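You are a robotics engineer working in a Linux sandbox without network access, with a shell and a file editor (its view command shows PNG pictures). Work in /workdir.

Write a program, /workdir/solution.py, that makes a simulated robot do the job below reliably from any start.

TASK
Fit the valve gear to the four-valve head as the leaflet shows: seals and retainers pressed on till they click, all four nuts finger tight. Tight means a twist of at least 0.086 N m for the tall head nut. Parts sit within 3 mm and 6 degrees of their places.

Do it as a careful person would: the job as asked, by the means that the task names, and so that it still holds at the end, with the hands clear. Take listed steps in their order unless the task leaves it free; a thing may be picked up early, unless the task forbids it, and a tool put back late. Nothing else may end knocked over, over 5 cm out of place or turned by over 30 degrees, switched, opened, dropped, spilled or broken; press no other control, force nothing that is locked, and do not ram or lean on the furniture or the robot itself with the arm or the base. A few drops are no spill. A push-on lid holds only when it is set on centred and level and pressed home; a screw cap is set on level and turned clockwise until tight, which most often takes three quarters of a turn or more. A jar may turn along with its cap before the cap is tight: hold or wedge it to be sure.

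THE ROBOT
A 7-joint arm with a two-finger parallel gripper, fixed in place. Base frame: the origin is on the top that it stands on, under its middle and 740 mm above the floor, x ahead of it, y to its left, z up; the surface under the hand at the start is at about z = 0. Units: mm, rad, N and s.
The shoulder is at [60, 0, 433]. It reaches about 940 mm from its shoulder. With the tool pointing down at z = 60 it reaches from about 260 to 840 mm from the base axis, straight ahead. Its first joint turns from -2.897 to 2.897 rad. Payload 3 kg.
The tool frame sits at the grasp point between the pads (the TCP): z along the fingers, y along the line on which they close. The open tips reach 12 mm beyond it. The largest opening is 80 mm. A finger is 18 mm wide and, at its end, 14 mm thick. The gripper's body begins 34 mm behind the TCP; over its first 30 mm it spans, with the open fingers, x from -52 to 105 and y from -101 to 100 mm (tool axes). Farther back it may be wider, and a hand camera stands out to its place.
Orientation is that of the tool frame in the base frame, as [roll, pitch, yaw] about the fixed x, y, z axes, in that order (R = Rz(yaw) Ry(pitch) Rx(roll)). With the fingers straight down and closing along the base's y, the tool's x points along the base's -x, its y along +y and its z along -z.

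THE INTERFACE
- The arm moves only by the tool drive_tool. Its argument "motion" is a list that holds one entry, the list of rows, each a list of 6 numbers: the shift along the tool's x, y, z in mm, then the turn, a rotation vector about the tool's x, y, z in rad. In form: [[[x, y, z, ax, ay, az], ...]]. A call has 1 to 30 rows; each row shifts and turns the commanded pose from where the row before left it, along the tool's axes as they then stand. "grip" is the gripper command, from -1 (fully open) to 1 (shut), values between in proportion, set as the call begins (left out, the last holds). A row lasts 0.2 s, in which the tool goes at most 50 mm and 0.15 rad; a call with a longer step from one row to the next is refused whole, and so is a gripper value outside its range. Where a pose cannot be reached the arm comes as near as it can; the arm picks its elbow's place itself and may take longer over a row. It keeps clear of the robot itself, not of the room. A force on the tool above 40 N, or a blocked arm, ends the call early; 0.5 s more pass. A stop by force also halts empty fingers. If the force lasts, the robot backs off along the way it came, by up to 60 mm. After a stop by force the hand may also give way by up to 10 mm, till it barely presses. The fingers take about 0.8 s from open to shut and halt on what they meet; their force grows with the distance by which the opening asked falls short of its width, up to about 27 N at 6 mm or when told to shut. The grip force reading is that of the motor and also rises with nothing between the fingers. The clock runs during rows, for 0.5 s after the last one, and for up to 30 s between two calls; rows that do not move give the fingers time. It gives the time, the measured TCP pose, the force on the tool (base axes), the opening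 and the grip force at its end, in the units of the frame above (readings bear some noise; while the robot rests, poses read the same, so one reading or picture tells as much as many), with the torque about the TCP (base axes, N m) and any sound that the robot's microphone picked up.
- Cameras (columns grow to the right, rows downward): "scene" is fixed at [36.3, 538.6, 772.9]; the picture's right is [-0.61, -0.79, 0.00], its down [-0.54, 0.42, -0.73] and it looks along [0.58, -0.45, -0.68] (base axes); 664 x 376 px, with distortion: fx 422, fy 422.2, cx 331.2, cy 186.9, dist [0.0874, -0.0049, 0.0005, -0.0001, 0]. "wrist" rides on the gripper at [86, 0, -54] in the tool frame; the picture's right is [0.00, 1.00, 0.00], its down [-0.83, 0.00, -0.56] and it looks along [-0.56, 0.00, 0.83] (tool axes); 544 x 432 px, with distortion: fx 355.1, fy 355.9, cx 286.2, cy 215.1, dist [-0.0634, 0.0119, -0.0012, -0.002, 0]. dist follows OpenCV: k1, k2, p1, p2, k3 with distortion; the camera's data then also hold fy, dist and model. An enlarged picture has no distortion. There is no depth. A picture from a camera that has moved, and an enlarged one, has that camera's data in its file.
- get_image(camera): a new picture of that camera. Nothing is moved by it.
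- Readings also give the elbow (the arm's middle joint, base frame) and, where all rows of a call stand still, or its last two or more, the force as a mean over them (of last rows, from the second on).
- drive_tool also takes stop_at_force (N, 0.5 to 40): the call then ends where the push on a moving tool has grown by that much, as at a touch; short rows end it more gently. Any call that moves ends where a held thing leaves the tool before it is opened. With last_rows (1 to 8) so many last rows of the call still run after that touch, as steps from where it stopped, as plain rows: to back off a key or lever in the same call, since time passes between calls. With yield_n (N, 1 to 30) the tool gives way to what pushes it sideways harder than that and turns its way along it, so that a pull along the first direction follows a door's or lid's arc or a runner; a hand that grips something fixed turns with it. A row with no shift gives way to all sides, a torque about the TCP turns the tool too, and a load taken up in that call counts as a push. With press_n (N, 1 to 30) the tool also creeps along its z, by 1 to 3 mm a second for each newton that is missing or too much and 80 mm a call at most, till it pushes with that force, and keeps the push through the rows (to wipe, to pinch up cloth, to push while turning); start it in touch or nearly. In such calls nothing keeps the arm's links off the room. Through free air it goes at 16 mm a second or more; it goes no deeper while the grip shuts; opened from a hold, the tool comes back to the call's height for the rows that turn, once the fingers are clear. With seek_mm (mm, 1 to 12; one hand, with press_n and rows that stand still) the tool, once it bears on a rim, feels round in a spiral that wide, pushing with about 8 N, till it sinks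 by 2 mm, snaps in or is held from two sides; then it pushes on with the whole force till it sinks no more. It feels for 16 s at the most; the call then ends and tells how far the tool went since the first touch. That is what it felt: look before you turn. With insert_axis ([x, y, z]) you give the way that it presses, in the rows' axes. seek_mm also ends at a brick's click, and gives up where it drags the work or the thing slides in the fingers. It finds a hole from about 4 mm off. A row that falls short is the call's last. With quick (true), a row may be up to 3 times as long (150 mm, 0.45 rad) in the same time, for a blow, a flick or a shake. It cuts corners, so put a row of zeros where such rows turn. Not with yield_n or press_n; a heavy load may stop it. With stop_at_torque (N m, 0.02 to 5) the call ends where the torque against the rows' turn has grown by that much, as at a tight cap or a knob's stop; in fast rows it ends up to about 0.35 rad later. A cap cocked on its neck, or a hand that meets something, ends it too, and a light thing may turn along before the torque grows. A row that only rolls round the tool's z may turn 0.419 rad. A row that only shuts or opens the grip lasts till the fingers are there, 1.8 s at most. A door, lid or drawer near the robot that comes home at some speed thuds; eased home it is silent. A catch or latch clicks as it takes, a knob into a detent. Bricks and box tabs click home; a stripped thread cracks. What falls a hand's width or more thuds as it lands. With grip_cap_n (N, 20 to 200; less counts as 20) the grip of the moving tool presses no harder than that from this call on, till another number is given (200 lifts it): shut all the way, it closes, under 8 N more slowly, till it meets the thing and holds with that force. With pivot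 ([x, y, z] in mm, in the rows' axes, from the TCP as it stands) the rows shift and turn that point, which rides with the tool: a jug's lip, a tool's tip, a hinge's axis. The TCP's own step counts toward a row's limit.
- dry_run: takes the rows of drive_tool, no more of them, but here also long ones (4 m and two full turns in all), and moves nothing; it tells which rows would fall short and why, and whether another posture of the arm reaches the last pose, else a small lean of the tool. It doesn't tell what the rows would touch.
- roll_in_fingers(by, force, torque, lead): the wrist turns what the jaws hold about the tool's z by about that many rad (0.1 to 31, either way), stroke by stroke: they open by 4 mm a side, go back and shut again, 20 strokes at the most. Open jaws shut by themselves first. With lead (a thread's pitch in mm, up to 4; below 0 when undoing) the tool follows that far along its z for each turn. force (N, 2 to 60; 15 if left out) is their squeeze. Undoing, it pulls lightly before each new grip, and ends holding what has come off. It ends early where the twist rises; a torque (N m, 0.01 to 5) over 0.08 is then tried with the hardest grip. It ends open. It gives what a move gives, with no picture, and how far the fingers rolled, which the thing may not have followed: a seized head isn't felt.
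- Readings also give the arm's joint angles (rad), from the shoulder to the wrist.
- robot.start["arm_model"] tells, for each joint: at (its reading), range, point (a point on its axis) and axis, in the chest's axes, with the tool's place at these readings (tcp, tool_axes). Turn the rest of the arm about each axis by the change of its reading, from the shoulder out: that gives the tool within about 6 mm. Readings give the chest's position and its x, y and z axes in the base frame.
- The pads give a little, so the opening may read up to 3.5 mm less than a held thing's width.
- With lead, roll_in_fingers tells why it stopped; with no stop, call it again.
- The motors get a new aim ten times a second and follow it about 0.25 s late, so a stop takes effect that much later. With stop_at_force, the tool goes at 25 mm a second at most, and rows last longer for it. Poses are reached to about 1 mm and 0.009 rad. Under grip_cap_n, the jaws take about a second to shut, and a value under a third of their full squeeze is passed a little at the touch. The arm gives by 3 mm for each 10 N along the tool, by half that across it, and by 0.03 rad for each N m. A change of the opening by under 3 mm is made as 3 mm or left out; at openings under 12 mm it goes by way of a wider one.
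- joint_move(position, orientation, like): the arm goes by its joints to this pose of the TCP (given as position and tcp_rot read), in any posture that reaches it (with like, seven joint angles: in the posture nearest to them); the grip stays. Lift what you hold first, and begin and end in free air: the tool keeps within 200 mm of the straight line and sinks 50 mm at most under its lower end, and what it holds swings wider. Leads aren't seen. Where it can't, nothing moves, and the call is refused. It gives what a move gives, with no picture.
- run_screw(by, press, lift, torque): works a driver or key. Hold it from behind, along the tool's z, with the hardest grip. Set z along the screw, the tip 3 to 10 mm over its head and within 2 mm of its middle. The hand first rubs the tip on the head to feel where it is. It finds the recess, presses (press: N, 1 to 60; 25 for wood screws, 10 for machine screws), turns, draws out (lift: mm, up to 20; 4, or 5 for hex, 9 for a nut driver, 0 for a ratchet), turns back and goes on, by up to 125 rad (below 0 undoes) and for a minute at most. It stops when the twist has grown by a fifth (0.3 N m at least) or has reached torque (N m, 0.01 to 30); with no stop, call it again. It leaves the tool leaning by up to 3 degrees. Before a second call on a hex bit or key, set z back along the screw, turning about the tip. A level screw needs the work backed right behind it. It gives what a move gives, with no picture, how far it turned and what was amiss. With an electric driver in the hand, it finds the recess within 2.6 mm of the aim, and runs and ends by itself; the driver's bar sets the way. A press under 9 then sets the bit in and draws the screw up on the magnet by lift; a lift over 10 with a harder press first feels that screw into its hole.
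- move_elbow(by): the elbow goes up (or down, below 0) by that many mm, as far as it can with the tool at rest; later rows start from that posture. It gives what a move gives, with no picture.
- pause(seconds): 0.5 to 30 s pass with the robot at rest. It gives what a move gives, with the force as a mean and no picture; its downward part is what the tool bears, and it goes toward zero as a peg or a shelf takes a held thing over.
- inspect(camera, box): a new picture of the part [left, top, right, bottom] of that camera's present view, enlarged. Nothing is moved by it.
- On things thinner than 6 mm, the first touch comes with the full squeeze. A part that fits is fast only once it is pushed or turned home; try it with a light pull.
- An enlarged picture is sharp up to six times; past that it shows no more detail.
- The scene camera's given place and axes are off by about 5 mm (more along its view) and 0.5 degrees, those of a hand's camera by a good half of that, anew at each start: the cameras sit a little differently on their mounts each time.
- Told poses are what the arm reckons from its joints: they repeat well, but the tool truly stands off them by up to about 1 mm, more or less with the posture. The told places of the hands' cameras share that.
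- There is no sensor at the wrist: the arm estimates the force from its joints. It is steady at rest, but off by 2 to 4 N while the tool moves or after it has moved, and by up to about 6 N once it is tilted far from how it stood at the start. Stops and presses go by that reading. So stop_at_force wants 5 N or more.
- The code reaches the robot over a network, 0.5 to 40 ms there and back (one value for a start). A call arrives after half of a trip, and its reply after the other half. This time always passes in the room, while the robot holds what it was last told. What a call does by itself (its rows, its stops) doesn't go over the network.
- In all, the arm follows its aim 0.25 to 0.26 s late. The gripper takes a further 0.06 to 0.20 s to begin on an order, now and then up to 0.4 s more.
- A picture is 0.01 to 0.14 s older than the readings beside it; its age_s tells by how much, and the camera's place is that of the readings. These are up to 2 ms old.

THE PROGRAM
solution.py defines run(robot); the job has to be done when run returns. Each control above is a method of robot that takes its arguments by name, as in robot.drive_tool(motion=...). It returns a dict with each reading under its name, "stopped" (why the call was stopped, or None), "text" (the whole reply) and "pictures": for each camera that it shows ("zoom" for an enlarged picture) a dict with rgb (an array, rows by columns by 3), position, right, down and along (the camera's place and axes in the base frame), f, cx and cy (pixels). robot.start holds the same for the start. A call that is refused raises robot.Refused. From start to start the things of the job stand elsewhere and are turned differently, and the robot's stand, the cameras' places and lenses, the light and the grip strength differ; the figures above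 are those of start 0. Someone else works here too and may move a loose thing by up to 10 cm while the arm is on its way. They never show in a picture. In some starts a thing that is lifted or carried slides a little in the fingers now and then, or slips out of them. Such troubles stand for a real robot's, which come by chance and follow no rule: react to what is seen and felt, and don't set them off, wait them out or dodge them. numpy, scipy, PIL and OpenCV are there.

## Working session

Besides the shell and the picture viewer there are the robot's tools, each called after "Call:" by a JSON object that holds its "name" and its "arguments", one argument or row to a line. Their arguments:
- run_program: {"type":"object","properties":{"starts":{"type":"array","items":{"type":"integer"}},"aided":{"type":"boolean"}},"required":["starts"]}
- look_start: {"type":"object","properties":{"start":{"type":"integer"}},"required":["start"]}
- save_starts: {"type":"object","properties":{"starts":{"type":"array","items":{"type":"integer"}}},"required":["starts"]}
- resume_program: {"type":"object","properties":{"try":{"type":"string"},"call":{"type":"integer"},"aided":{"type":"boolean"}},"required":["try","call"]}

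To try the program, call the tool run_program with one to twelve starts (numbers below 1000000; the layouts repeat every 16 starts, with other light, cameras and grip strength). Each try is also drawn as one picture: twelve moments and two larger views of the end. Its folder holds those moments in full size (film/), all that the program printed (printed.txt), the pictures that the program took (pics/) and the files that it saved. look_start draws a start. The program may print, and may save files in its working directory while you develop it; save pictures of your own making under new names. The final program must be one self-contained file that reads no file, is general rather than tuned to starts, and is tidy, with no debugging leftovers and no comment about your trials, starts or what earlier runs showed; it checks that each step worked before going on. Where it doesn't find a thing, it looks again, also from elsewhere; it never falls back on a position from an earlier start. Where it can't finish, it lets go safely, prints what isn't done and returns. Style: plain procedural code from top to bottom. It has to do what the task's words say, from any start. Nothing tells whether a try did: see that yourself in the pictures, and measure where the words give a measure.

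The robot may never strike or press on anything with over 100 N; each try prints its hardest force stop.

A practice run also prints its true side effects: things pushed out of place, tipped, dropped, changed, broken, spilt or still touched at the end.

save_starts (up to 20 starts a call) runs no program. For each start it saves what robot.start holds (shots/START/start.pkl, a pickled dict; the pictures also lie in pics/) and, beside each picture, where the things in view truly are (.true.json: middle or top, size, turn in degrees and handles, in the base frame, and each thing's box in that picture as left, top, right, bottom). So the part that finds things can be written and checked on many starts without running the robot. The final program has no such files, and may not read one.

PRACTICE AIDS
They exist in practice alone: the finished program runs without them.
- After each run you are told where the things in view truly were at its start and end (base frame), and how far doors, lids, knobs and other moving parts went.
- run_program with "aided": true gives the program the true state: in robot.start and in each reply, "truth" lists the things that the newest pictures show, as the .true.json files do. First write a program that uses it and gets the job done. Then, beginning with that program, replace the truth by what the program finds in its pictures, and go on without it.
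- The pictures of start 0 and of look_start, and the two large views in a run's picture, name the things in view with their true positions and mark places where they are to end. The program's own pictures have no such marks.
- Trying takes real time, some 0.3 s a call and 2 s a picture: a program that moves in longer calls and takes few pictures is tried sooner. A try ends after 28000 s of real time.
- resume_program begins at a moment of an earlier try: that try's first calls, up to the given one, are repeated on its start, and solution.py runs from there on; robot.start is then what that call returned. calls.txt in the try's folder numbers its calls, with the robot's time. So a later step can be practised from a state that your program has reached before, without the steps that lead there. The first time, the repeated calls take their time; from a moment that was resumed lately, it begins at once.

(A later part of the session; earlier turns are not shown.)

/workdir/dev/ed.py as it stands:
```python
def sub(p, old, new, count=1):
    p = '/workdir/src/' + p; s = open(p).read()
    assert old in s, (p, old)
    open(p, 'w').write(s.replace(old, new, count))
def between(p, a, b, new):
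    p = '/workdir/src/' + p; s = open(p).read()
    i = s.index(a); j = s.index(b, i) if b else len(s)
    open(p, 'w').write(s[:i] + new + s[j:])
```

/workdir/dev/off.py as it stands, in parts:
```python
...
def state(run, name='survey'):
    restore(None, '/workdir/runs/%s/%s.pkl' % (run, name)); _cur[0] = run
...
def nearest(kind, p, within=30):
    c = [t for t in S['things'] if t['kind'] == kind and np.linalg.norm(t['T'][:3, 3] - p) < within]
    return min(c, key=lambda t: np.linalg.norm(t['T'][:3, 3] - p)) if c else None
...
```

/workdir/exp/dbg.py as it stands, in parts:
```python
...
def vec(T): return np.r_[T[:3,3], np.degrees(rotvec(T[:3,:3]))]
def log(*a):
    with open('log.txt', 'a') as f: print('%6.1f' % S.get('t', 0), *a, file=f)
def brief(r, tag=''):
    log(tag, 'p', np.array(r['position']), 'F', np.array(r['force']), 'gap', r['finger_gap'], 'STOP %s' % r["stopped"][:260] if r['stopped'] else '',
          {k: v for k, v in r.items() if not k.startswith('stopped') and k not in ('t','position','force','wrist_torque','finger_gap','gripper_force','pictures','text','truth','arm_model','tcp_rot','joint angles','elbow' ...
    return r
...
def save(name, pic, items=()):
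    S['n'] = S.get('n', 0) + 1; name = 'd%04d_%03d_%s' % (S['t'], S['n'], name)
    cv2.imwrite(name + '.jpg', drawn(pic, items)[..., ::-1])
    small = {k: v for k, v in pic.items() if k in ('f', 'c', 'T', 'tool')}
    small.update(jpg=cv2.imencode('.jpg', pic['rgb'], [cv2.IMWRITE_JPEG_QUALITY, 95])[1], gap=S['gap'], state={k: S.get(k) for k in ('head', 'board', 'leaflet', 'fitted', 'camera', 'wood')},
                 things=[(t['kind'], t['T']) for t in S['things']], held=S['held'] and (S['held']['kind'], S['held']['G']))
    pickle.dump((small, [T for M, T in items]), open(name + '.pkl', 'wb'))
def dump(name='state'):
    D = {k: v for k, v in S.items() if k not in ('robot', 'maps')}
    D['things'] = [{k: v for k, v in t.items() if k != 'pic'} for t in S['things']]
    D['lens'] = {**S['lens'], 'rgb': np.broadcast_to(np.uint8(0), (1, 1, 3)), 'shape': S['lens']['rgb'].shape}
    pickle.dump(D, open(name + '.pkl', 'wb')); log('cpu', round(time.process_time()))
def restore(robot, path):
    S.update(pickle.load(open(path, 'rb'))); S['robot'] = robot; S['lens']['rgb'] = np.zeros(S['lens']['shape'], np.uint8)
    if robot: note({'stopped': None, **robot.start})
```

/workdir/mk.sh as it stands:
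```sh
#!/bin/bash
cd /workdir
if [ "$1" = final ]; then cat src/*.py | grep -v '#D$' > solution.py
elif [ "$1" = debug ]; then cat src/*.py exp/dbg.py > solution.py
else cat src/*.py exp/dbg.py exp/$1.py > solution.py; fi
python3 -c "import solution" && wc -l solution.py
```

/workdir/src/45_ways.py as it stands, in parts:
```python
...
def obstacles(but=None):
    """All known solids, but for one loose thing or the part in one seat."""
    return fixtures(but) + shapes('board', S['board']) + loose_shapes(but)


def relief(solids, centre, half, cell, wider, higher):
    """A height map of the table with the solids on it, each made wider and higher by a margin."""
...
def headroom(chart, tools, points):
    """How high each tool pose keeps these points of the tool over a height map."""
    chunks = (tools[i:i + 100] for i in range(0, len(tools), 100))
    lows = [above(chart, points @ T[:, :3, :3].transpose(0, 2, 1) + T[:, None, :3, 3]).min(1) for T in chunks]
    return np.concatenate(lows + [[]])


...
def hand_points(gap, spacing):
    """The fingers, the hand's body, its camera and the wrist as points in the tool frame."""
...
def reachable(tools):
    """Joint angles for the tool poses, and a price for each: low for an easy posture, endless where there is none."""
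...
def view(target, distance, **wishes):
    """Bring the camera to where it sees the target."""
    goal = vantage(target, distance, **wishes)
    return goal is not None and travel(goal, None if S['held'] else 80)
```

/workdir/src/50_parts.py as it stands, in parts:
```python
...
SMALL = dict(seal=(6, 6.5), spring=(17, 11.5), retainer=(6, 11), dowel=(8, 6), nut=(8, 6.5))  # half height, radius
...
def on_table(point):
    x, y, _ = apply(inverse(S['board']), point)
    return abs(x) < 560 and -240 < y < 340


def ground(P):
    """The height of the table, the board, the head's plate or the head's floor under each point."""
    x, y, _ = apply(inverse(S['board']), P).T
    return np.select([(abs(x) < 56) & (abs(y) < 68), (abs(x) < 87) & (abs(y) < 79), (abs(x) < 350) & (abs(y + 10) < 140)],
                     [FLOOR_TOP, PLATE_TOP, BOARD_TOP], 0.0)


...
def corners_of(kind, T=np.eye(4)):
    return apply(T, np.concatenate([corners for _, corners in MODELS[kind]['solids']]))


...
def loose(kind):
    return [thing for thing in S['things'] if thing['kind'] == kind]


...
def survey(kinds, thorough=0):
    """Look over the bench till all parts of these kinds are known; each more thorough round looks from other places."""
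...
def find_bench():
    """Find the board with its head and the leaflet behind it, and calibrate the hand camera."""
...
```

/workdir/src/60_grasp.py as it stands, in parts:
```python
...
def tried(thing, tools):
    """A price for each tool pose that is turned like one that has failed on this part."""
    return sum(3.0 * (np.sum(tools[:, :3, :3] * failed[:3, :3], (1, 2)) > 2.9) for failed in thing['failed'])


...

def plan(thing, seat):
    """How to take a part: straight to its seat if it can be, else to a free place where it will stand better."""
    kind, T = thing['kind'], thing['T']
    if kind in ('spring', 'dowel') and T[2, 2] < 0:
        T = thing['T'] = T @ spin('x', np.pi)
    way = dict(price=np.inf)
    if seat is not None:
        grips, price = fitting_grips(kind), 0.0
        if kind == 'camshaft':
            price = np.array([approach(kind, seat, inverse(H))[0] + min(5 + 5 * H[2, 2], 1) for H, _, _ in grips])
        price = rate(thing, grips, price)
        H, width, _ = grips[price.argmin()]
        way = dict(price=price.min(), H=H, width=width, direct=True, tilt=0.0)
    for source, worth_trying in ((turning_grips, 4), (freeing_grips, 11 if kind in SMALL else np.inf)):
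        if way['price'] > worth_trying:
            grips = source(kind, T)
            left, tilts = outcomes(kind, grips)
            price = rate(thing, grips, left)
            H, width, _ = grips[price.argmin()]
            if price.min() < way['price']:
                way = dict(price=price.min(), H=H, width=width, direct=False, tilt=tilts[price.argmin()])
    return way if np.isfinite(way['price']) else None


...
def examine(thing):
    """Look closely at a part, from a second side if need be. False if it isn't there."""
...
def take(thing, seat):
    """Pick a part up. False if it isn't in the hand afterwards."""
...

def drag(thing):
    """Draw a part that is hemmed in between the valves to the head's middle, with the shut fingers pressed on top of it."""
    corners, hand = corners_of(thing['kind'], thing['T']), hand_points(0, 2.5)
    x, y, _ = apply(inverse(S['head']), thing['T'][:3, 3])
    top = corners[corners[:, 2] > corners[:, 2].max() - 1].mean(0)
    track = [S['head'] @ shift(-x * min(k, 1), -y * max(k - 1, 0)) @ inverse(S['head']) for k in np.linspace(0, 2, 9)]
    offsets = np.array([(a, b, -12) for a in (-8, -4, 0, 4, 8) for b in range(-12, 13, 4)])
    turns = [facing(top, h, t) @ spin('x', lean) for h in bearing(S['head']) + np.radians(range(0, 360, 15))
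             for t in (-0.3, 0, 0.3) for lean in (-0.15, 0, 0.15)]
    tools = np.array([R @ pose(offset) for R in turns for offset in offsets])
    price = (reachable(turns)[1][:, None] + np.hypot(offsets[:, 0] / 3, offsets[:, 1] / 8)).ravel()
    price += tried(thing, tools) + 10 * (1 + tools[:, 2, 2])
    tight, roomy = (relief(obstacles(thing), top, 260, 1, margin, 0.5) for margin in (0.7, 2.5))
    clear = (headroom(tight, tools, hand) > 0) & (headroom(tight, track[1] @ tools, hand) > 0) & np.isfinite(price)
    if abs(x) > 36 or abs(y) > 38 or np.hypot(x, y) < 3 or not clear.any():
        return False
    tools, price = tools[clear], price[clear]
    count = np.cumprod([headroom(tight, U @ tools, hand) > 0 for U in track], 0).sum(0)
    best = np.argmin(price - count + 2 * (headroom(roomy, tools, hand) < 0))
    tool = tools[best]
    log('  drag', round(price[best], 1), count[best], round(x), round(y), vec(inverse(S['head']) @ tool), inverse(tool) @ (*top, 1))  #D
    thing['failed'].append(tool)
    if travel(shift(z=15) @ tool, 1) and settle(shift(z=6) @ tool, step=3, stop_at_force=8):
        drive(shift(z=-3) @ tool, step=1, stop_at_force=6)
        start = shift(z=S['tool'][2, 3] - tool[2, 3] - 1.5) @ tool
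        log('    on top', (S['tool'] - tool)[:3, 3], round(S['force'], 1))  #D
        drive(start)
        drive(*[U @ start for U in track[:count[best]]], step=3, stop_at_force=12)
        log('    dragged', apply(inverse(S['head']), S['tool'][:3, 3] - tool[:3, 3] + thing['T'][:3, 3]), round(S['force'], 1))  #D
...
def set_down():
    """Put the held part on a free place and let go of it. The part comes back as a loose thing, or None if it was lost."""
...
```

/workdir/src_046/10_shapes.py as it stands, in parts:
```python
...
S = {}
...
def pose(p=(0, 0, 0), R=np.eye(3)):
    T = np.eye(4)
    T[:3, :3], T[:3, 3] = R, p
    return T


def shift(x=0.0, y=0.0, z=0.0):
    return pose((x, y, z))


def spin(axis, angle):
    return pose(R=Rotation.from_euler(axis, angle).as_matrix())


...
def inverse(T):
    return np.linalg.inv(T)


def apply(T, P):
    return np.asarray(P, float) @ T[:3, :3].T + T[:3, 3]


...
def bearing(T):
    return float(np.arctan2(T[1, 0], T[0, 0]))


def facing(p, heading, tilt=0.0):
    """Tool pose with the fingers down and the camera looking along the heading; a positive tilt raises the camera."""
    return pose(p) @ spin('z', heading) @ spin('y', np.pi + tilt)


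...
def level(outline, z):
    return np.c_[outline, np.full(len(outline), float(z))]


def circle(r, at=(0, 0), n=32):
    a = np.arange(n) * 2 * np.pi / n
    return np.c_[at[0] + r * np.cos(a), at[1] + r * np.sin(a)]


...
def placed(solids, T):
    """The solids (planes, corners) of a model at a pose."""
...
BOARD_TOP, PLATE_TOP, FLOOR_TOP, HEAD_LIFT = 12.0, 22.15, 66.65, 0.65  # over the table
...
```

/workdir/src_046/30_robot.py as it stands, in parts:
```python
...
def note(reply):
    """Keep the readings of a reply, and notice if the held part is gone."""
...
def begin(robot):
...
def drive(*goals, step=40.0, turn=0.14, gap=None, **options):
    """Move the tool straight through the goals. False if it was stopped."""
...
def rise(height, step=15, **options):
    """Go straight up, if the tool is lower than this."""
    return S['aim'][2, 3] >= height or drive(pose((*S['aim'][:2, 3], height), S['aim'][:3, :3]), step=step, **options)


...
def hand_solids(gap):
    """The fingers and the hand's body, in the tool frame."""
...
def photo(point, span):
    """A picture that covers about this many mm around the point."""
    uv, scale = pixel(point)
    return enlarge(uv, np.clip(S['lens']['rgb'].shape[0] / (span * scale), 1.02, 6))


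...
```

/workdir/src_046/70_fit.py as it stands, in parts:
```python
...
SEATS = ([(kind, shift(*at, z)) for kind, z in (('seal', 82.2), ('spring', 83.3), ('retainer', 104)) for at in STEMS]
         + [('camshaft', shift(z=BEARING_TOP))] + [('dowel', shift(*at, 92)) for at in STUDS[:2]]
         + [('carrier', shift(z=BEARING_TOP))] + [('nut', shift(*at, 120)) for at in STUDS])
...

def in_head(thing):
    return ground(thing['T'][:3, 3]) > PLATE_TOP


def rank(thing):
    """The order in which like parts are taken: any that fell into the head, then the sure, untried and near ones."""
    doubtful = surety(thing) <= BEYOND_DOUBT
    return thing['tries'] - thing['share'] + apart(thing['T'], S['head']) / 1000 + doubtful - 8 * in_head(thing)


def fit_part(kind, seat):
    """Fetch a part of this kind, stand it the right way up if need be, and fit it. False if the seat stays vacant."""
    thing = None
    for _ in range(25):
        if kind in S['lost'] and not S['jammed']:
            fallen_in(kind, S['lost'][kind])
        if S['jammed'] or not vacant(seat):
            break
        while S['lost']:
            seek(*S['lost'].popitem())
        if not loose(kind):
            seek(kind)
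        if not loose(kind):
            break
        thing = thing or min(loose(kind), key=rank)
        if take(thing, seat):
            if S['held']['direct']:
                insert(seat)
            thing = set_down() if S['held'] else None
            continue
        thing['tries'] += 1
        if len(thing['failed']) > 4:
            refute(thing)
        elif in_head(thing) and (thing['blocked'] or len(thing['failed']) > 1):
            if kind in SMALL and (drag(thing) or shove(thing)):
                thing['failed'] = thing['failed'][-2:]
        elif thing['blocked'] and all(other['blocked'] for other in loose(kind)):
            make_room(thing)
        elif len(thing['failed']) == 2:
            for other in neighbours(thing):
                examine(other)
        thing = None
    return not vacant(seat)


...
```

```bash
cd /workdir/dev; cat > t_far.py <<'E'
from off import *
import time
np.set_printoptions(suppress=True, precision=2, linewidth=160)
state('046_start88', 's10'); S['used']=[]
for th in S['things']: th.setdefault('failed', [])
th = nearest('retainer', (781,422,6))
seat=[s for kk,s in SEATS if kk=='retainer'][0]
print(S['arm']['point'][:2])
for x,y in ((781,422),(770,422),(760,422),(750,422),(740,422),(730,422),(720,422),(700,422),(760,428),(740,430),(720,432),(700,436)):
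    th['T'][:2,3]=x,y
    w=plan(th,seat)
    print(x,y,round(np.linalg.norm(th['T'][:3,3]-(60,0,433))), on_table(th['T'][:3,3]), w and (round(w['price'],1),w['direct'],w['width'],(th['T']@w['H'])[:3,2], inverse(w['H'])[:3,3]))
E
python3 t_far.py; cd ..; grep -n "def on_table" -A6 src/*.py | cut -c1-170;  grep -n "def ground" -A10 src/*.py | cut -c1-170; grep -n "def hand_solids" -A12 src/*.py | cut -c1-170; sed -n '/^def seek/,/^$/p' src/50_parts.py; ls exp
```

```text
[[ 60.1   0.2 433. ]
 [ 60.1   0.2 433. ]]
781 422 938 True (np.float64(15.5), False, 10, array([ 0.2 ,  0.63, -0.75]), array([-9.  , -0.64, 14.  ]))
770 422 930 True (np.float64(11.1), False, 10, array([ 0.17,  0.47, -0.87]), array([ 9., -0., 14.]))
760 422 922 True (np.float64(10.1), False, 10, array([ 0.17,  0.47, -0.87]), array([ 9., -0., 14.]))
750 422 915 True (np.float64(7.5), False, 22.0, array([ 0.02,  0.5 , -0.87]), array([-3.38, -0.  ,  7.92]))
740 422 907 True (np.float64(6.1), False, 22.0, array([ 0.02,  0.5 , -0.87]), array([-3.38, -0.  ,  7.92]))
730 422 900 True (np.float64(5.6), False, 22.0, array([ 0.02,  0.42, -0.91]), array([3.47, 0.  , 7.87]))
720 422 892 True (np.float64(5.2), False, 22.0, array([ 0.01,  0.26, -0.97]), array([ 3.68, -0.  ,  7.79]))
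700 422 878 True (np.float64(1.0), True, 13, array([ 0.,  0., -1.]), array([ 0. , -0. , 14.2]))
760 428 925 True (np.float64(9.4), False, 10, array([ 0.22,  0.26, -0.94]), array([ 9., -0., 12.]))
740 430 911 True (np.float64(5.6), False, 22.0, array([ 0.13,  0.4 , -0.91]), array([3.47, 0.  , 7.87]))
720 432 897 True (np.float64(4.9), False, 22.0, array([ 0.1 ,  0.33, -0.94]), array([ 3.57, -0.  ,  7.83]))
700 436 884 True (np.float64(1.9), True, 13, array([ 0.,  0., -1.]), array([ 0. ,  0. , 14.2]))
src/50_parts.py:21:def on_table(point):
src/50_parts.py-22-    x, y, _ = apply(inverse(S['board']), point)
src/50_parts.py-23-    return abs(x) < 560 and -240 < y < 340
src/50_parts.py-24-
src/50_parts.py-25-
src/50_parts.py-26-def ground(P):
src/50_parts.py-27-    """The height of the table, the board, the head's plate or the head's floor under each point."""
src/50_parts.py:26:def ground(P):
src/50_parts.py-27-    """The height of the table, the board, the head's plate or the head's floor under each point."""
src/50_parts.py-28-    x, y, _ = apply(inverse(S['board']), P).T
src/50_parts.py-29-    return np.select([(abs(x) < 56) & (abs(y) < 68), (abs(x) < 87) & (abs(y) < 79), (abs(x) < 350) & (abs(y + 10) < 140)],
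src/50_parts.py-30-                     [FLOOR_TOP, PLATE_TOP, BOARD_TOP], 0.0)
src/50_parts.py-31-
src/50_parts.py-32-
src/50_parts.py-33-def screened(pic, but=None):
src/50_parts.py-34-    """The picture, with all that is known to block its view."""
src/50_parts.py-35-    pic['screens'] += obstacles(but)
src/50_parts.py-36-    return pic
src/30_robot.py:133:def hand_solids(gap):
src/30_robot.py-134-    """The fingers and the hand's body, in the tool frame."""
src/30_robot.py-135-    pad = [(-8.77, -5.4), (8.77, -5.4), (8.77, 9), (5.8, 12), (-5.8, 12), (-8.77, 9)]
src/30_robot.py-136-    out = [block(-25, 25, -101, 101, -104, -34)]
src/30_robot.py-137-    for s in (-1, 1):
src/30_robot.py-138-        y = s * gap / 2
src/30_robot.py-139-        out += [loft(*([(x, y + s * d, z) for x, z in pad] for d in (0, 14.3))),
src/30_robot.py-140-                loft(*([(-10.5, y + s * a, z), (10.5, y + s * a, z), (10.5, y + s * b, z), (-10.5, y + s * b, z)]
src/30_robot.py-141-                       for a, b, z in ((8, 15, -5.4), (11.6, 26.3, -23)))),
src/30_robot.py-142-                block(-10.5, 10.5, y + s * 11.6, y + s * 26.3, -34, -23)]
src/30_robot.py-143-    return [piece[1:] for piece in out]
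src/30_robot.py-144-
src/30_robot.py-145-
def seek(kind, near=None):
    """Find the parts of a kind that aren't where they were thought to be: first close by, then all over the bench."""
    log('SEEK', kind, near, missing(kind), missing(kind, 0))  #D
    if near is not None:
        centre, unlike = np.r_[near[:2], BOARD_TOP], (0, 0, -1)
        for by in (0, 0.6):
            if missing(kind) > 0 and view(centre, 360, unlike=unlike, by=by):
                unlike = (S['tool'] @ S['camera'])[:3, 2]
                scan(centre, [kind], 0.2, True)
        if kind not in SMALL and missing(kind, 0) > 0:  # it may have fallen on the head
            examine(add(kind, S['head'] @ shift(z=BEARING_TOP + 10), SURE[kind], tries=1))
    for thorough in range(3):
        if missing(kind, 0) > 0:
            survey([kind], thorough)

dbg.py
drag.py
drops.py
e1.py
e10.py
e11.py
e12.py
e13.py
e2.py
e20.py
e3.py
e4.py
e5.py
e6.py
e7.py
e8.py
e9.py
flip.py
flip2.py
onhead.py
roll.py
seal.py
shove.py
```

```bash
cd /workdir; cat exp/drag.py | head -40; cat dev/ed.py; cat exp/dbg.py | head -70
```

```text
_insert = insert
_count = {}
def insert(seat):
    held = S['held']; kind = held['kind']
    index = [s is seat for _, s in SEATS].index(True)
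    if index in (1, 3, 9, 10, 11) and _count.get(index, 0) < 1:
        _count[index] = _count.get(index, 0) + 1
        rng = np.random.default_rng(int(abs(S['head'][0, 3]) * 1000) + index + 100 * _count[index])
        off = rng.uniform(-1, 1, 2) * (24, 32) - seat[:2, 3]
        turned = approach(kind, seat, held['G'])[1]
        if travel(shift(z=ENTRY[kind][0] + 20) @ S['head'] @ shift(*off) @ turned @ inverse(held['G'])):
            log('LET FALL', kind, off, off + seat[:2, 3])
            S['lost'][kind] = (S['tool'] @ held['G'])[:3, 3]
            let_go(45)
        return
    return _insert(seat)

def run(robot):
    begin(robot)
    find_bench()
    survey(['seal', 'spring', 'retainer', 'camshaft', 'carrier'])
    dump('survey'); log('missing', {k: missing(k) for k in COUNT if missing(k)})
    for i, (kind, seat) in enumerate(SEATS[:12]):
        log('=====', kind, seat[:3, 3])
        if not fit_part(kind, seat):
            print('failed', kind, S['jammed']); S['jammed'] = False
            S['things'] = [t for t in S['things'] if not in_head(t)]
        log('STILL', {k: (missing(k), missing(k, 0)) for k in COUNT if missing(k)})
    print(S['doubts'], S['t'])
def sub(p, old, new, count=1):
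    p = '/workdir/src/' + p; s = open(p).read()
    assert old in s, (p, old)
    open(p, 'w').write(s.replace(old, new, count))
def between(p, a, b, new):
    p = '/workdir/src/' + p; s = open(p).read()
    i = s.index(a); j = s.index(b, i) if b else len(s)
    open(p, 'w').write(s[:i] + new + s[j:])


import pickle, sys, time
np.set_printoptions(precision=2, suppress=True, linewidth=170)
def vec(T): return np.r_[T[:3,3], np.degrees(rotvec(T[:3,:3]))]
def log(*a):
    with open('log.txt', 'a') as f: print('%6.1f' % S.get('t', 0), *a, file=f)
def brief(r, tag=''):
    log(tag, 'p', np.array(r['position']), 'F', np.array(r['force']), 'gap', r['finger_gap'], 'STOP %s' % r["stopped"][:260] if r['stopped'] else '',
          {k: v for k, v in r.items() if not k.startswith('stopped') and k not in ('t','position','force','wrist_torque','finger_gap','gripper_force','pictures','text','truth','arm_model','tcp_rot','joint angles','elbow','chest position','chest axes','stops so far','mean force',"joints allow a turn about the tool's z of")} or '')
    return r
def drawn(pic, items=()):
    im = pic['rgb'].copy()
    for M, T in items:
        for u, v in outline(M, T, pic)[1][::2]:
            cv2.circle(im, (int(u*16), int(v*16)), 12, (255,0,255), -1, cv2.LINE_AA, 4)
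    return im
def save(name, pic, items=()):
    S['n'] = S.get('n', 0) + 1; name = 'd%04d_%03d_%s' % (S['t'], S['n'], name)
    cv2.imwrite(name + '.jpg', drawn(pic, items)[..., ::-1])
    small = {k: v for k, v in pic.items() if k in ('f', 'c', 'T', 'tool')}
    small.update(jpg=cv2.imencode('.jpg', pic['rgb'], [cv2.IMWRITE_JPEG_QUALITY, 95])[1], gap=S['gap'], state={k: S.get(k) for k in ('head', 'board', 'leaflet', 'fitted', 'camera', 'wood')},
                 things=[(t['kind'], t['T']) for t in S['things']], held=S['held'] and (S['held']['kind'], S['held']['G']))
    pickle.dump((small, [T for M, T in items]), open(name + '.pkl', 'wb'))
def dump(name='state'):
    D = {k: v for k, v in S.items() if k not in ('robot', 'maps')}
    D['things'] = [{k: v for k, v in t.items() if k != 'pic'} for t in S['things']]
    D['lens'] = {**S['lens'], 'rgb': np.broadcast_to(np.uint8(0), (1, 1, 3)), 'shape': S['lens']['rgb'].shape}
    pickle.dump(D, open(name + '.pkl', 'wb')); log('cpu', round(time.process_time()))
def restore(robot, path):
    S.update(pickle.load(open(path, 'rb'))); S['robot'] = robot; S['lens']['rgb'] = np.zeros(S['lens']['shape'], np.uint8)
    if robot: note({'stopped': None, **robot.start})
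```

```bash
cd /workdir/dev; python3 - <<'E'
from ed import *
sub('60_grasp.py', '''def plan(thing, seat):''', '''def reach_to(T):
    return np.linalg.norm(T[:3, 3] - S['arm']['point'][1])


def remote(thing):
    """Whether a small part had better be drawn nearer than risk a poor grip, which may squeeze it out of reach."""
    return thing['kind'] in SMALL and thing['tries'] < 3 and reach_to(thing['T']) > 915


def plan(thing, seat):''')
sub('60_grasp.py', "(freeing_grips, 11 if kind in SMALL else np.inf)):", "(freeing_grips, 11 if kind in SMALL and not remote(thing) else np.inf)):")
between('60_grasp.py', 'def drag(thing):', "    tools, price = tools[clear], price[clear]", '''def in_head(thing):
    return ground(thing['T'][:3, 3]) > PLATE_TOP


def inward(thing):
    """The track from between the valves to the head's middle, or else a free one towards the robot. None if there is none."""
    T, corners = thing['T'], corners_of(thing['kind'], thing['T']) + (0, 0, 2.5)
    if in_head(thing):
        x, y, _ = apply(inverse(S['head']), T[:3, 3])
        track = [S['head'] @ shift(-x * min(k, 1), -y * max(k - 1, 0)) @ inverse(S['head']) for k in np.linspace(0, 2, 9)]
        return track if abs(x) < 36 and abs(y) < 38 and np.hypot(x, y) > 3 else None
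    chart = relief(obstacles(thing), T[:3, 3], 260, 1, 6, 1)
    tracks = [np.array([pose(k * d) for k in np.linspace(0, 60, 9)]) for d in level(circle(1, n=36), 0)]
    free = [t for t in tracks if headroom(chart, t[3:], corners).min() > 0 and reach_to(t[-1] @ T) < reach_to(T) - 15]
    return min(free, key=lambda track: reach_to(track[-1] @ T), default=None)


def drag(thing):
    """Draw a part that is hemmed in or far off to a better place, with the shut fingers pressed on top of it."""
    corners, hand, track = corners_of(thing['kind'], thing['T']), hand_points(0, 2.5), inward(thing)
    if track is None:
        return False
    top = corners[corners[:, 2] > corners[:, 2].max() - 1].mean(0)
    offsets = np.array([(a, b, 0) for a in (-8, -4, 0, 4, 8) for b in range(-12, 13, 4)])
    turns = [facing(top, h, tilt) @ spin('x', lean) @ shift(corner, 0, -12)
             for h in bearing(S['head']) + np.radians(range(0, 360, 15)) for lean in (-0.15, 0, 0.15)
             for tilt, corner in ((-0.5, -7), (-0.3, 0), (0, 0), (0.3, 0), (0.5, 7))]
    tools = np.array([R @ pose(offset) for R in turns for offset in offsets])
    price = (reachable(turns)[1][:, None] + np.hypot(offsets[:, 0] / 3, offsets[:, 1] / 8)).ravel()
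    price += tried(thing, tools) + 10 * (1 + tools[:, 2, 2])
    tight, roomy = (relief(obstacles(thing), top, 260, 1, margin, 0.5) for margin in (0.7, 2.5))
    clear = (headroom(tight, tools, hand) > 0) & (headroom(tight, track[1] @ tools, hand) > 0) & np.isfinite(price)
    if not clear.any():
        return False
''')
sub('60_grasp.py', "count[best], round(x), round(y), vec(", "count[best], track[-1][:3, 3], tool[:3, 2], vec(")
sub('70_fit.py', '''def in_head(thing):
    return ground(thing['T'][:3, 3]) > PLATE_TOP


''', '')
sub('70_fit.py', '''        elif thing['blocked'] and all(''', '''        elif thing['blocked'] and remote(thing):
            drag(thing)
        elif thing['blocked'] and all(''')
E
cd ..; ./mk.sh debug; cd dev; cat > t_far2.py <<'E'
from off import *
import time
np.set_printoptions(suppress=True, precision=2, linewidth=160)
state('046_start88', 's10'); S['used']=[]
P.log=print
P.travel=lambda *a,**k: False
P.rise=lambda *a,**k: False
for th in S['things']: th.setdefault('failed', [])
th = nearest('retainer', (781,422,6))
seat=[s for kk,s in SEATS if kk=='retainer'][0]
for x,y in ((781.2,422.2),(782.7,422.4),(784,424),(786.4,443),(783,432)):
    th['T'][:2,3]=x,y; th['failed']=[]
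    t=time.time(); w=plan(th,seat); print(x,y,w and w['price'], drag(th), round(time.time()-t,1))
    if th['failed']:
        T=th['failed'][0]; c=np.concatenate([c for _,c in placed(hand_solids(0),T)]); print('  lowest', c[c[:,2].argmin()], reachable(T))
E
python3 t_far2.py
```

```text
2052 solution.py
  drag 3.3 9 [-59.09  10.42   0.  ] [ 0.27  0.42 -0.87] [-288.26 -165.3    25.12  132.31   97.55  -40.81] [ 7. -0. 12.  1.]
781.2 422.2 None True 6.0
  lowest [768.1  427.92  10.7 ] (array([[ 0.46,  1.57,  0.13,  0.68,  0.31,  0.46, -1.09]]), array([1.95]))
  drag 3.6 9 [-59.09  10.42   0.  ] [ 0.34  0.34 -0.88] [-291.65 -164.88   25.24  152.09   63.    -38.83] [ 7.  0. 12.  1.]
782.7 422.4 None True 6.8
  lowest [783.45 423.14  12.58] (array([[ 0.49,  1.57,  0.08,  0.7 ,  0.17,  0.4 , -0.45]]), array([2.33]))
  drag 4.0 9 [-60.   0.   0.] [ 0.34  0.34 -0.88] [-292.95 -166.48   25.24  152.09   63.    -38.83] [ 7.  0. 12.  1.]
784 424 None True 6.1
  lowest [784.75 424.74  12.58] (array([[ 0.49,  1.59,  0.08,  0.65,  0.17,  0.42, -0.45]]), array([2.82]))
786.4 443 None False 5.2
  drag 5.7 9 [-60.   0.   0.] [ 0.37  0.33 -0.87] [-290.31 -175.49   25.12  146.68   80.98  -43.34] [ 7.  0. 12.  1.]
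783 432 None True 5.6
  lowest [771.83 440.92  10.7 ] (array([[ 0.51,  1.61,  0.07,  0.64,  0.13,  0.39, -0.63]]), array([4.37]))
```

```bash
cd /workdir; cat > exp/far.py <<'E'


def run(robot):
    begin(robot)
    find_bench()
    survey(['retainer', 'spring', 'camshaft', 'carrier'])
    dump('survey')
    seat = dict(SEATS)['retainer']
    thing = max(loose('retainer'), key=lambda t: reach_to(t['T']))
    log('FAR', thing['T'][:3, 3], reach_to(thing['T']))
    for _ in range(5):
        if take(thing, seat):
            log('TAKEN', S['held']['direct'])
            thing = set_down()
            examine(thing)
            print('taken', thing['T'][:3, 3])
            break
        thing['tries'] += 1
        if thing['blocked'] and remote(thing):
            print('drag', drag(thing))
        if all(thing is not t for t in S['things']):
            print('lost'); break
E
./mk.sh far
```

```text
2074 solution.py
```

Call:
{"name": "run_program", "arguments": {
  "starts": [8,72,88,104]
}}

```text
start 8: the program ran to its end; ended at 110 s after 60 calls; force stops 0; side effects: none; picture: runs/047_start8/film.png
truly, at the start (base frame, mm): valve spring middle [556.0, 438.0, 11.0], turned -2.0 degrees; valve spring middle [647.0, 245.0, 29.0], turned 139.0 degrees; valve spring middle [612.0, 116.0, 17.0], turned -91.0 degrees; valve spring middle [612.0, 314.0, 29.0], turned 0.0 degrees; camshaft middle [340.0, 230.0, 35.0], turned 180.0 degrees; hollow dowel middle [381.0, 381.0, 20.0], turned 69.0 degrees; hollow dowel middle [544.0, 368.0, 20.0], turned -164.0 degrees; rocker carrier middle [225.0, 210.0, 32.0], turned -180.0 degrees; stem seal middle [428.0, 405.0, 18.0], turned -155.0 degrees; spring retainer middle [353.0, 418.0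, 11.0], turned 4.0 degrees; stem seal middle [736.0, 265.0, 18.0], turned -36.0 degrees; spring retainer middle [781.0, 424.0, 6.0], turned -40.0 degrees; stem seal middle [815.0, 199.0, 18.0], turned -69.0 degrees; spring retainer middle [815.0, 329.0, 18.0], turned -95.0 degrees; stem seal middle [702.0, 391.0, 18.0], turned -153.0 degrees; spring retainer middle [686.0, 303.0, 18.0], turned 29.0 degrees
truly, at the end (base frame, mm): valve spring middle [556.0, 438.0, 11.0], turned -2.0 degrees; valve spring middle [647.0, 245.0, 29.0], turned 139.0 degrees; valve spring middle [612.0, 116.0, 17.0], turned -91.0 degrees; valve spring middle [612.0, 314.0, 29.0], turned 0.0 degrees; camshaft middle [340.0, 230.0, 35.0], turned 180.0 degrees; rocker carrier middle [225.0, 210.0, 32.0], turned -180.0 degrees; stem seal middle [736.0, 265.0, 18.0], turned -36.0 degrees; spring retainer middle [781.0, 427.0, 6.0], turned -46.0 degrees; stem seal middle [815.0, 199.0, 18.0], turned -69.0 degrees; spring retainer middle [815.0, 329.0, 18.0], turned -95.0 degrees; stem seal middle [702.0, 391.0, 18.0], turned -153.0 degrees; spring retainer middle [686.0, 303.0, 18.0], turned 29.0 degrees; tall head nut middle [498.0, 157.0, 19.0], turned 128.0 degrees; tall head nut middle [151.0, 389.0, 19.0], turned -138.0 degrees; four-valve head middle [490.0, 260.0, 67.0], turned 180.0 degrees; valve gear parts board middle [490.0, 270.0, 13.0], turned 180.0 degrees
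drag True
drag True
lost

start 72: the program ran to its end; ended at 91 s after 59 calls; force stops 0; side effects: none; picture: runs/047_start72/film.png
truly, at the start (base frame, mm): valve spring middle [556.0, 438.0, 11.0], turned -2.0 degrees; valve spring middle [647.0, 245.0, 29.0], turned 139.0 degrees; valve spring middle [612.0, 116.0, 17.0], turned -91.0 degrees; valve spring middle [612.0, 314.0, 29.0], turned 0.0 degrees; camshaft middle [340.0, 230.0, 35.0], turned 180.0 degrees; hollow dowel middle [381.0, 381.0, 20.0], turned 69.0 degrees; hollow dowel middle [544.0, 368.0, 20.0], turned -164.0 degrees; rocker carrier middle [225.0, 210.0, 32.0], turned -180.0 degrees; stem seal middle [428.0, 405.0, 18.0], turned -155.0 degrees; spring retainer middle [353.0, 418.0, 11.0], turned 4.0 degrees; stem seal middle [736.0, 265.0, 18.0], turned -36.0 degrees; spring retainer middle [781.0, 424.0, 6.0], turned -40.0 degrees; stem seal middle [815.0, 199.0, 18.0], turned -69.0 degrees; spring retainer middle [815.0, 329.0, 18.0], turned -95.0 degrees; stem seal middle [702.0, 391.0, 18.0], turned -153.0 degrees; spring retainer middle [686.0, 303.0, 18.0], turned 29.0 degrees
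truly, at the end (base frame, mm): valve spring middle [556.0, 438.0, 11.0], turned -2.0 degrees; valve spring middle [647.0, 245.0, 29.0], turned 139.0 degrees; valve spring middle [612.0, 116.0, 17.0], turned -91.0 degrees; valve spring middle [612.0, 314.0, 29.0], turned 0.0 degrees; camshaft middle [340.0, 230.0, 35.0], turned 180.0 degrees; rocker carrier middle [225.0, 210.0, 32.0], turned -180.0 degrees; spring retainer middle [353.0, 418.0, 11.0], turned 4.0 degrees; stem seal middle [736.0, 265.0, 18.0], turned -36.0 degrees; spring retainer middle [781.0, 428.0, 6.0], turned -37.0 degrees; stem seal middle [815.0, 199.0, 18.0], turned -69.0 degrees; spring retainer middle [815.0, 329.0, 18.0], turned -95.0 degrees; stem seal middle [702.0, 391.0, 18.0], turned -153.0 degrees; spring retainer middle [686.0, 303.0, 18.0], turned 29.0 degrees; tall head nut middle [382.0, 155.0, 19.0], turned -55.0 degrees; tall head nut middle [498.0, 157.0, 19.0], turned 128.0 degrees; four-valve head middle [490.0, 260.0, 67.0], turned 180.0 degrees
drag True
lost

start 88: the program ran to its end; ended at 105 s after 67 calls; force stops 0; side effects: none; picture: runs/047_start88/film.png
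truly, at the start (base frame, mm): valve spring middle [556.0, 438.0, 11.0], turned -2.0 degrees; valve spring middle [647.0, 245.0, 29.0], turned 139.0 degrees; valve spring middle [612.0, 116.0, 17.0], turned -91.0 degrees; valve spring middle [612.0, 314.0, 29.0], turned 0.0 degrees; camshaft middle [340.0, 230.0, 35.0], turned 180.0 degrees; hollow dowel middle [381.0, 381.0, 20.0], turned 69.0 degrees; hollow dowel middle [544.0, 368.0, 20.0], turned -164.0 degrees; rocker carrier middle [225.0, 210.0, 32.0], turned -180.0 degrees; stem seal middle [428.0, 405.0, 18.0], turned -155.0 degrees; spring retainer middle [353.0, 418.0, 11.0], turned 4.0 degrees; stem seal middle [736.0, 265.0, 18.0], turned -36.0 degrees; spring retainer middle [781.0, 424.0, 6.0], turned -40.0 degrees; stem seal middle [815.0, 199.0, 18.0], turned -69.0 degrees; spring retainer middle [815.0, 329.0, 18.0], turned -95.0 degrees; stem seal middle [702.0, 391.0, 18.0], turned -153.0 degrees; spring retainer middle [686.0, 303.0, 18.0], turned 29.0 degrees
truly, at the end (base frame, mm): valve spring middle [556.0, 438.0, 11.0], turned -2.0 degrees; valve spring middle [647.0, 245.0, 29.0], turned 139.0 degrees; valve spring middle [612.0, 116.0, 17.0], turned -91.0 degrees; hollow dowel middle [381.0, 381.0, 20.0], turned 69.0 degrees; stem seal middle [428.0, 405.0, 18.0], turned -155.0 degrees; spring retainer middle [353.0, 418.0, 11.0], turned 4.0 degrees; stem seal middle [736.0, 265.0, 18.0], turned -36.0 degrees; spring retainer middle [781.0, 425.0, 6.0], turned -41.0 degrees; stem seal middle [815.0, 199.0, 18.0], turned -69.0 degrees; spring retainer middle [815.0, 329.0, 18.0], turned -95.0 degrees; stem seal middle [702.0, 391.0, 18.0], turned -153.0 degrees; spring retainer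 middle [686.0, 303.0, 18.0], turned 29.0 degrees; tall head nut middle [498.0, 157.0, 19.0], turned 128.0 degrees; tall head nut middle [151.0, 389.0, 19.0], turned -138.0 degrees; four-valve head middle [490.0, 260.0, 67.0], turned 180.0 degrees; valve gear parts board middle [490.0, 270.0, 13.0], turned 180.0 degrees
drag True
lost

start 104: the program ran to its end; ended at 92 s after 59 calls; force stops 0; side effects: none; picture: runs/047_start104/film.png
truly, at the start (base frame, mm): valve spring middle [556.0, 438.0, 11.0], turned -2.0 degrees; valve spring middle [647.0, 245.0, 29.0], turned 139.0 degrees; valve spring middle [612.0, 116.0, 17.0], turned -91.0 degrees; valve spring middle [612.0, 314.0, 29.0], turned 0.0 degrees; camshaft middle [340.0, 230.0, 35.0], turned 180.0 degrees; hollow dowel middle [381.0, 381.0, 20.0], turned 69.0 degrees; hollow dowel middle [544.0, 368.0, 20.0], turned -164.0 degrees; rocker carrier middle [225.0, 210.0, 32.0], turned -180.0 degrees; stem seal middle [428.0, 405.0, 18.0], turned -155.0 degrees; spring retainer middle [353.0, 418.0, 11.0], turned 4.0 degrees; stem seal middle [736.0, 265.0, 18.0], turned -36.0 degrees; spring retainer middle [781.0, 424.0, 6.0], turned -40.0 degrees; stem seal middle [815.0, 199.0, 18.0], turned -69.0 degrees; spring retainer middle [815.0, 329.0, 18.0], turned -95.0 degrees; stem seal middle [702.0, 391.0, 18.0], turned -153.0 degrees; spring retainer middle [686.0, 303.0, 18.0], turned 29.0 degrees
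truly, at the end (base frame, mm): valve spring middle [556.0, 438.0, 11.0], turned -2.0 degrees; valve spring middle [612.0, 116.0, 17.0], turned -91.0 degrees; camshaft middle [340.0, 230.0, 35.0], turned 180.0 degrees; rocker carrier middle [225.0, 210.0, 32.0], turned -180.0 degrees; spring retainer middle [353.0, 418.0, 11.0], turned 4.0 degrees; stem seal middle [736.0, 265.0, 18.0], turned -36.0 degrees; spring retainer middle [778.0, 426.0, 6.0], turned -41.0 degrees; stem seal middle [815.0, 199.0, 18.0], turned -69.0 degrees; spring retainer middle [815.0, 329.0, 18.0], turned -95.0 degrees; stem seal middle [702.0, 391.0, 18.0], turned -153.0 degrees; tall head nut middle [382.0, 155.0, 19.0], turned -55.0 degrees; tall head nut middle [498.0, 157.0, 19.0], turned 128.0 degrees; tall head nut middle [151.0, 389.0, 19.0], turned -138.0 degrees; four-valve head middle [490.0, 260.0, 67.0], turned 180.0 degrees; valve gear parts board middle [490.0, 270.0, 13.0], turned 180.0 degrees
drag True
lost
```

```bash
cd /workdir; for s in 8 72 88 104; do echo == $s; sed -n '/FAR/,$p' runs/047_start$s/log.txt | cut -c1-230; done; tail -22 runs/047_start72/calls.txt | cut -c1-260; sed -n '/^def rows_along/,/^def by_joints/p' src/30_robot.py
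```

```text
== 8
   9.9 FAR [780.74 424.11   6.  ] 938.5577052581425
  31.9   examine retainer 94 0.93 [780.94 423.91   6.  ] [ 0.2 -0.2 -0. ] 0
  31.9   BLOCKED
  31.9   drag 3.4 9 [-59.09  10.42   0.  ] [ 0.34  0.34 -0.88] [-290.81 -164.18   25.57  152.09   62.99  -38.79] [ 7.  0. 12.  1.]
  48.1     ! p [781.1 424.6  27.1] F [-0.1  1.   1.1] gap 0.0 STOP stopped in row 9: the force on the tool changed by as much as was asked; the commanded pose now lies on the row's line, as far along as the tool got 
  50.5     on top [-0.11  0.41  1.21] 1.5
  56.7     dragged [-231.71 -172.93    5.13] 0.5
  64.5   examine retainer -35 0.27 [773.06 426.25   9.99] [33.29 -3.98  3.99] 58
  69.0   examine retainer 11 0.53 [779.17 426.28   6.  ] [39.4  -3.94 -0.  ] 180
  69.0   BLOCKED
  69.0   drag 3.4 9 [-60.   0.   0.] [ 0.27  0.42 -0.87] [-287.15 -167.18   24.92  132.31   97.54  -40.77] [ 7.  0. 12.  1.]
  89.2     ! p [778.2 427.3  27.7] F [-0.1  0.9  0.3] gap 0.0 STOP stopped in row 8: the force on the tool changed by as much as was asked; the commanded pose now lies on the row's line, as far along as the tool got 
  91.3     on top [0.64 0.12 2.46] 1.0
  97.6     dragged [-229.1  -164.3     7.08] 1.1
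 104.5   examine retainer -4 0.3 [757.07 407.02  23.  ] [ 19.66 -17.88  17.  ] 90
 109.6   examine retainer 3 0.42 [705.45 470.62  11.  ] [-31.96  45.73   5.  ] 90
== 72
  41.6 FAR [780.21 423.21   6.  ] 938.2525942055025
  50.3   examine retainer 82 0.86 [780.53 423.65   6.  ] [0.31 0.43 0.  ] 0
  50.3   BLOCKED
  50.3   drag 3.3 9 [-59.09  10.42   0.  ] [ 0.34  0.34 -0.88] [-291.49 -164.41   25.1   152.05   62.96  -38.8 ] [ 7.  0. 12.  1.]
  69.3     ! p [781.3 424.1  27. ] F [-1.   0.2  1.6] gap 0.0 STOP stopped in row 8: the force on the tool changed by as much as was asked; the commanded pose now lies on the row's line, as far along as the tool got 
  71.5     on top [0.5  0.18 1.11] 1.9
  77.8     dragged [-232.1  -172.84    4.87] 1.8
  86.4   examine retainer -14 0.0 [734.01 406.91  11.  ] [ -5.15 -22.81   5.  ] 89
  91.2   examine retainer -1 0.39 [709.58 475.15  11.  ] [-29.58  45.43   5.  ] 90
== 88
  55.4 FAR [782.51 422.13   6.  ] 939.2751305130814
  63.1   examine retainer 83 0.87 [781.34 422.14   6.  ] [-1.18  0.01  0.  ] 0
  63.1   BLOCKED
  63.1   drag 3.3 9 [-59.09  10.42   0.  ] [ 0.27  0.42 -0.87] [-287.88 -165.42   24.27  132.34   97.56  -40.71] [ 7.  0. 12.  1.]
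  85.5     ! p [780.2 423.6  27.6] F [1.5 0.1 2.7] gap 0.0 STOP stopped in row 8: the force on the tool changed by as much as was asked; the commanded pose now lies on the row's line, as far along as the tool got 
  87.7     on top [0.48 0.55 1.83] 3.1
  93.9     dragged [-232.22 -173.77    5.68] 2.6
 100.9   examine retainer -14 0.26 [778.32 422.46   6.  ] [37.04 -6.29 -0.  ] 180
 104.7   examine retainer 4 0.41 [705.6  470.69  11.  ] [-35.68  41.93   5.  ] 90
== 104
  39.9 FAR [782.64 424.71   6.  ] 940.6250024389445
  48.7   examine retainer 81 0.86 [781.78 424.42   6.  ] [-0.86 -0.29  0.  ] 0
  48.7   BLOCKED
  48.7   drag 3.7 9 [-59.09  10.42   0.  ] [ 0.27  0.42 -0.87] [-288.85 -164.27   24.79  132.3    97.51  -40.7 ] [ 7.  0. 12.  1.]
  71.5     ! p [781.1 424.3  28.2] F [-0.4  0.2  1.3] gap 0.0 STOP stopped in row 6: the force on the tool changed by as much as was asked; the commanded pose now lies on the row's line, as far along as the tool got 
  73.3     on top [ 0.93 -1.02  2.43] 1.4
  79.6     dragged [-232.57 -172.55    6.85] 0.9
  86.9   examine retainer -17 0.35 [761.93 416.3   11.  ] [ 20.65 -14.55   5.  ] 90
  91.5   examine retainer 0 0.46 [714.59 466.27  16.99] [-26.68  35.42  10.99] 90
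38 42.0 s inspect
39 42.0 s inspect
40 45.1 s inspect
41 46.4 s dry_run
42 50.3 s drive_tool
43 50.4 s inspect
44 59.1 s dry_run
45 63.9 s drive_tool
46 67.0 s drive_tool
47 68.2 s drive_tool
48 69.3 s drive_tool
49 71.5 s drive_tool
50 72.2 s drive_tool
51 77.8 s drive_tool
52 79.7 s drive_tool
53 80.6 s drive_tool
54 80.7 s dry_run
55 86.4 s drive_tool
56 86.5 s inspect
57 87.9 s dry_run
58 91.2 s drive_tool
59 91.2 s inspect
def rows_along(way):
    return [[float(v) for v in (*D[:3, 3], *rotvec(D[:3, :3]))] for D in (inverse(A) @ B for A, B in zip(way, way[1:]))]


def drive(*goals, step=40.0, turn=0.14, gap=None, **options):
    """Move the tool straight through the goals. False if it was stopped."""
    way = [S['aim']]
    for goal in goals:
        start, n = way[-1], int(max(1, np.ceil(apart(way[-1], goal) / step), np.ceil(askew(way[-1], goal) / turn)))
        way += [blend(start, goal, k / n) for k in range(1, n + 1)]
    rows = rows_along(way)
    if gap is not None:
        options['grip'] = float(1 - np.clip(gap, 0, 80) / 40)
    for i in range(0, len(rows), 30):
        why = note(S['robot'].drive_tool(motion=[rows[i:i + 30]], **options))['stopped']
        if why:
            break
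    S['aim'] = way[-1]
    if why and "row's line" in why:
        span = (way[-1] - way[0])[:3, 3]
        S['aim'] = blend(way[0], way[-1], (S['tool'] - way[0])[:3, 3] @ span / (span @ span + 1e-9))
    elif why or S['force'] < 4 and (apart(S['aim'], S['tool']) > 4 or askew(S['aim'], S['tool']) > 0.04):
        if not why: log('    resync', vec(inverse(S['aim']) @ S['tool']))  #D
        S['aim'] = S['tool']
    return not why


def settle(goal, **options):
    """Go to a pose exactly. The joints stick, so a miss is taken out by short nudges past the goal."""
    free = drive(goal, **options)
    for k in range(5):
        miss = (goal - S['tool'])[:3, 3]
        if not free or not 0.45 < np.linalg.norm(miss * (1, 1, 0.7)) < 4:
            break
        S['aim'] = blend(S['aim'], S['tool'], 0.25)
        nudge = pose(0.4 * miss + unit(miss) * (0.4 + 0.1 * k)) @ goal
        free = drive(nudge, nudge, goal)
    return free


def jaws(gap):
    return drive(S['aim'], gap=gap)


def rise(height, step=15, **options):
    """Go straight up, if the tool is lower than this."""
    return S['aim'][2, 3] >= height or drive(pose((*S['aim'][:2, 3], height), S['aim'][:3, :3]), step=step, **options)


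def by_joints(goal, joints):
```

```bash
cd /workdir; cat > exp/far2.py <<'E'


def run(robot):
    restore(robot, '/workdir/runs/047_start72/survey.pkl')
    S['aim'] = tool = S['tool']
    brief(note(robot.pause(seconds=0.5)), 'start')
    z0 = 25.1
    for z in (28, 27, 26, 25, 24, 23, 22):
        goal = pose((*tool[:2, 3], z), tool[:3, :3])
        drive(goal)
        r = note(robot.pause(seconds=0.5)); print(z, r['position'], r['force'])
    for k in range(1, 7):
        drive(shift(-10 * k, 1.5 * k) @ goal, step=3)
        r = note(robot.pause(seconds=0.5)); print(k, r['position'], r['force'])
    rise(70, 5)
    view(np.array([750, 425, 6]), 200)
    save('end', photo(np.array([750, 425, 6]), 150))
E
./mk.sh far2; sed -n 44,48p runs/047_start72/calls.txt
```

```text
2069 solution.py
44 59.1 s dry_run
45 63.9 s drive_tool
46 67.0 s drive_tool
47 68.2 s drive_tool
48 69.3 s drive_tool
```

Call:
{"name": "resume_program", "arguments": {
  "try": "047_start72",
  "call": 47
}}

```text
start 72: the program ran to its end; ended at 103 s after 31 calls; force stops 0; side effects: none; picture: runs/048_start72/film.png
truly, at the start (base frame, mm): valve spring middle [556.0, 438.0, 11.0], turned -2.0 degrees; valve spring middle [647.0, 245.0, 29.0], turned 139.0 degrees; valve spring middle [612.0, 116.0, 17.0], turned -91.0 degrees; valve spring middle [612.0, 314.0, 29.0], turned 0.0 degrees; camshaft middle [340.0, 230.0, 35.0], turned 180.0 degrees; hollow dowel middle [381.0, 381.0, 20.0], turned 69.0 degrees; hollow dowel middle [544.0, 368.0, 20.0], turned -164.0 degrees; rocker carrier middle [225.0, 210.0, 32.0], turned -180.0 degrees; stem seal middle [428.0, 405.0, 18.0], turned -155.0 degrees; spring retainer middle [353.0, 418.0, 11.0], turned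 4.0 degrees; stem seal middle [736.0, 265.0, 18.0], turned -36.0 degrees; spring retainer middle [781.0, 424.0, 6.0], turned -40.0 degrees; stem seal middle [815.0, 199.0, 18.0], turned -69.0 degrees; spring retainer middle [815.0, 329.0, 18.0], turned -95.0 degrees; stem seal middle [702.0, 391.0, 18.0], turned -153.0 degrees; spring retainer middle [686.0, 303.0, 18.0], turned 29.0 degrees
truly, at the end (base frame, mm): valve spring middle [556.0, 438.0, 11.0], turned -2.0 degrees; valve spring middle [647.0, 245.0, 29.0], turned 139.0 degrees; valve spring middle [612.0, 116.0, 17.0], turned -91.0 degrees; valve spring middle [612.0, 314.0, 29.0], turned 0.0 degrees; camshaft middle [340.0, 230.0, 35.0], turned 180.0 degrees; hollow dowel middle [381.0, 381.0, 20.0], turned 69.0 degrees; hollow dowel middle [544.0, 368.0, 20.0], turned -164.0 degrees; rocker carrier middle [225.0, 210.0, 32.0], turned -180.0 degrees; stem seal middle [736.0, 265.0, 18.0], turned -36.0 degrees; spring retainer middle [721.0, 432.0, 6.0], turned -40.0 degrees; stem seal middle [815.0, 199.0, 18.0], turned -69.0 degrees; spring retainer middle [815.0, 329.0, 18.0], turned -95.0 degrees; stem seal middle [702.0, 391.0, 18.0], turned -153.0 degrees; spring retainer middle [686.0, 303.0, 18.0], turned 29.0 degrees; tall head nut middle [382.0, 155.0, 19.0], turned -55.0 degrees; tall head nut middle [498.0, 157.0, 19.0], turned 128.0 degrees
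28 [780.4, 423.9, 28.0] [-1.9, 0.2, 0.5]
27 [780.4, 424.0, 27.0] [-0.7, 0.4, 2.1]
26 [780.7, 424.2, 27.0] [-1.0, 0.7, 3.6]
25 [781.1, 424.3, 27.1] [-1.9, 0.0, 7.0]
24 [781.0, 424.0, 27.1] [-0.4, 1.0, 6.0]
23 [782.1, 424.3, 27.1] [-2.5, -0.7, 7.5]
22 [782.3, 424.2, 27.0] [-4.8, 0.2, 11.3]
1 [773.3, 424.5, 26.9] [3.9, -0.8, 8.9]
2 [763.5, 425.8, 27.0] [3.3, -0.6, 8.3]
3 [753.6, 426.9, 27.0] [3.5, -0.4, 9.4]
4 [744.1, 428.9, 27.3] [3.7, -0.9, 8.6]
5 [734.4, 430.5, 27.0] [3.9, -1.3, 7.3]
6 [724.6, 431.8, 27.2] [4.2, -1.6, 9.2]
```

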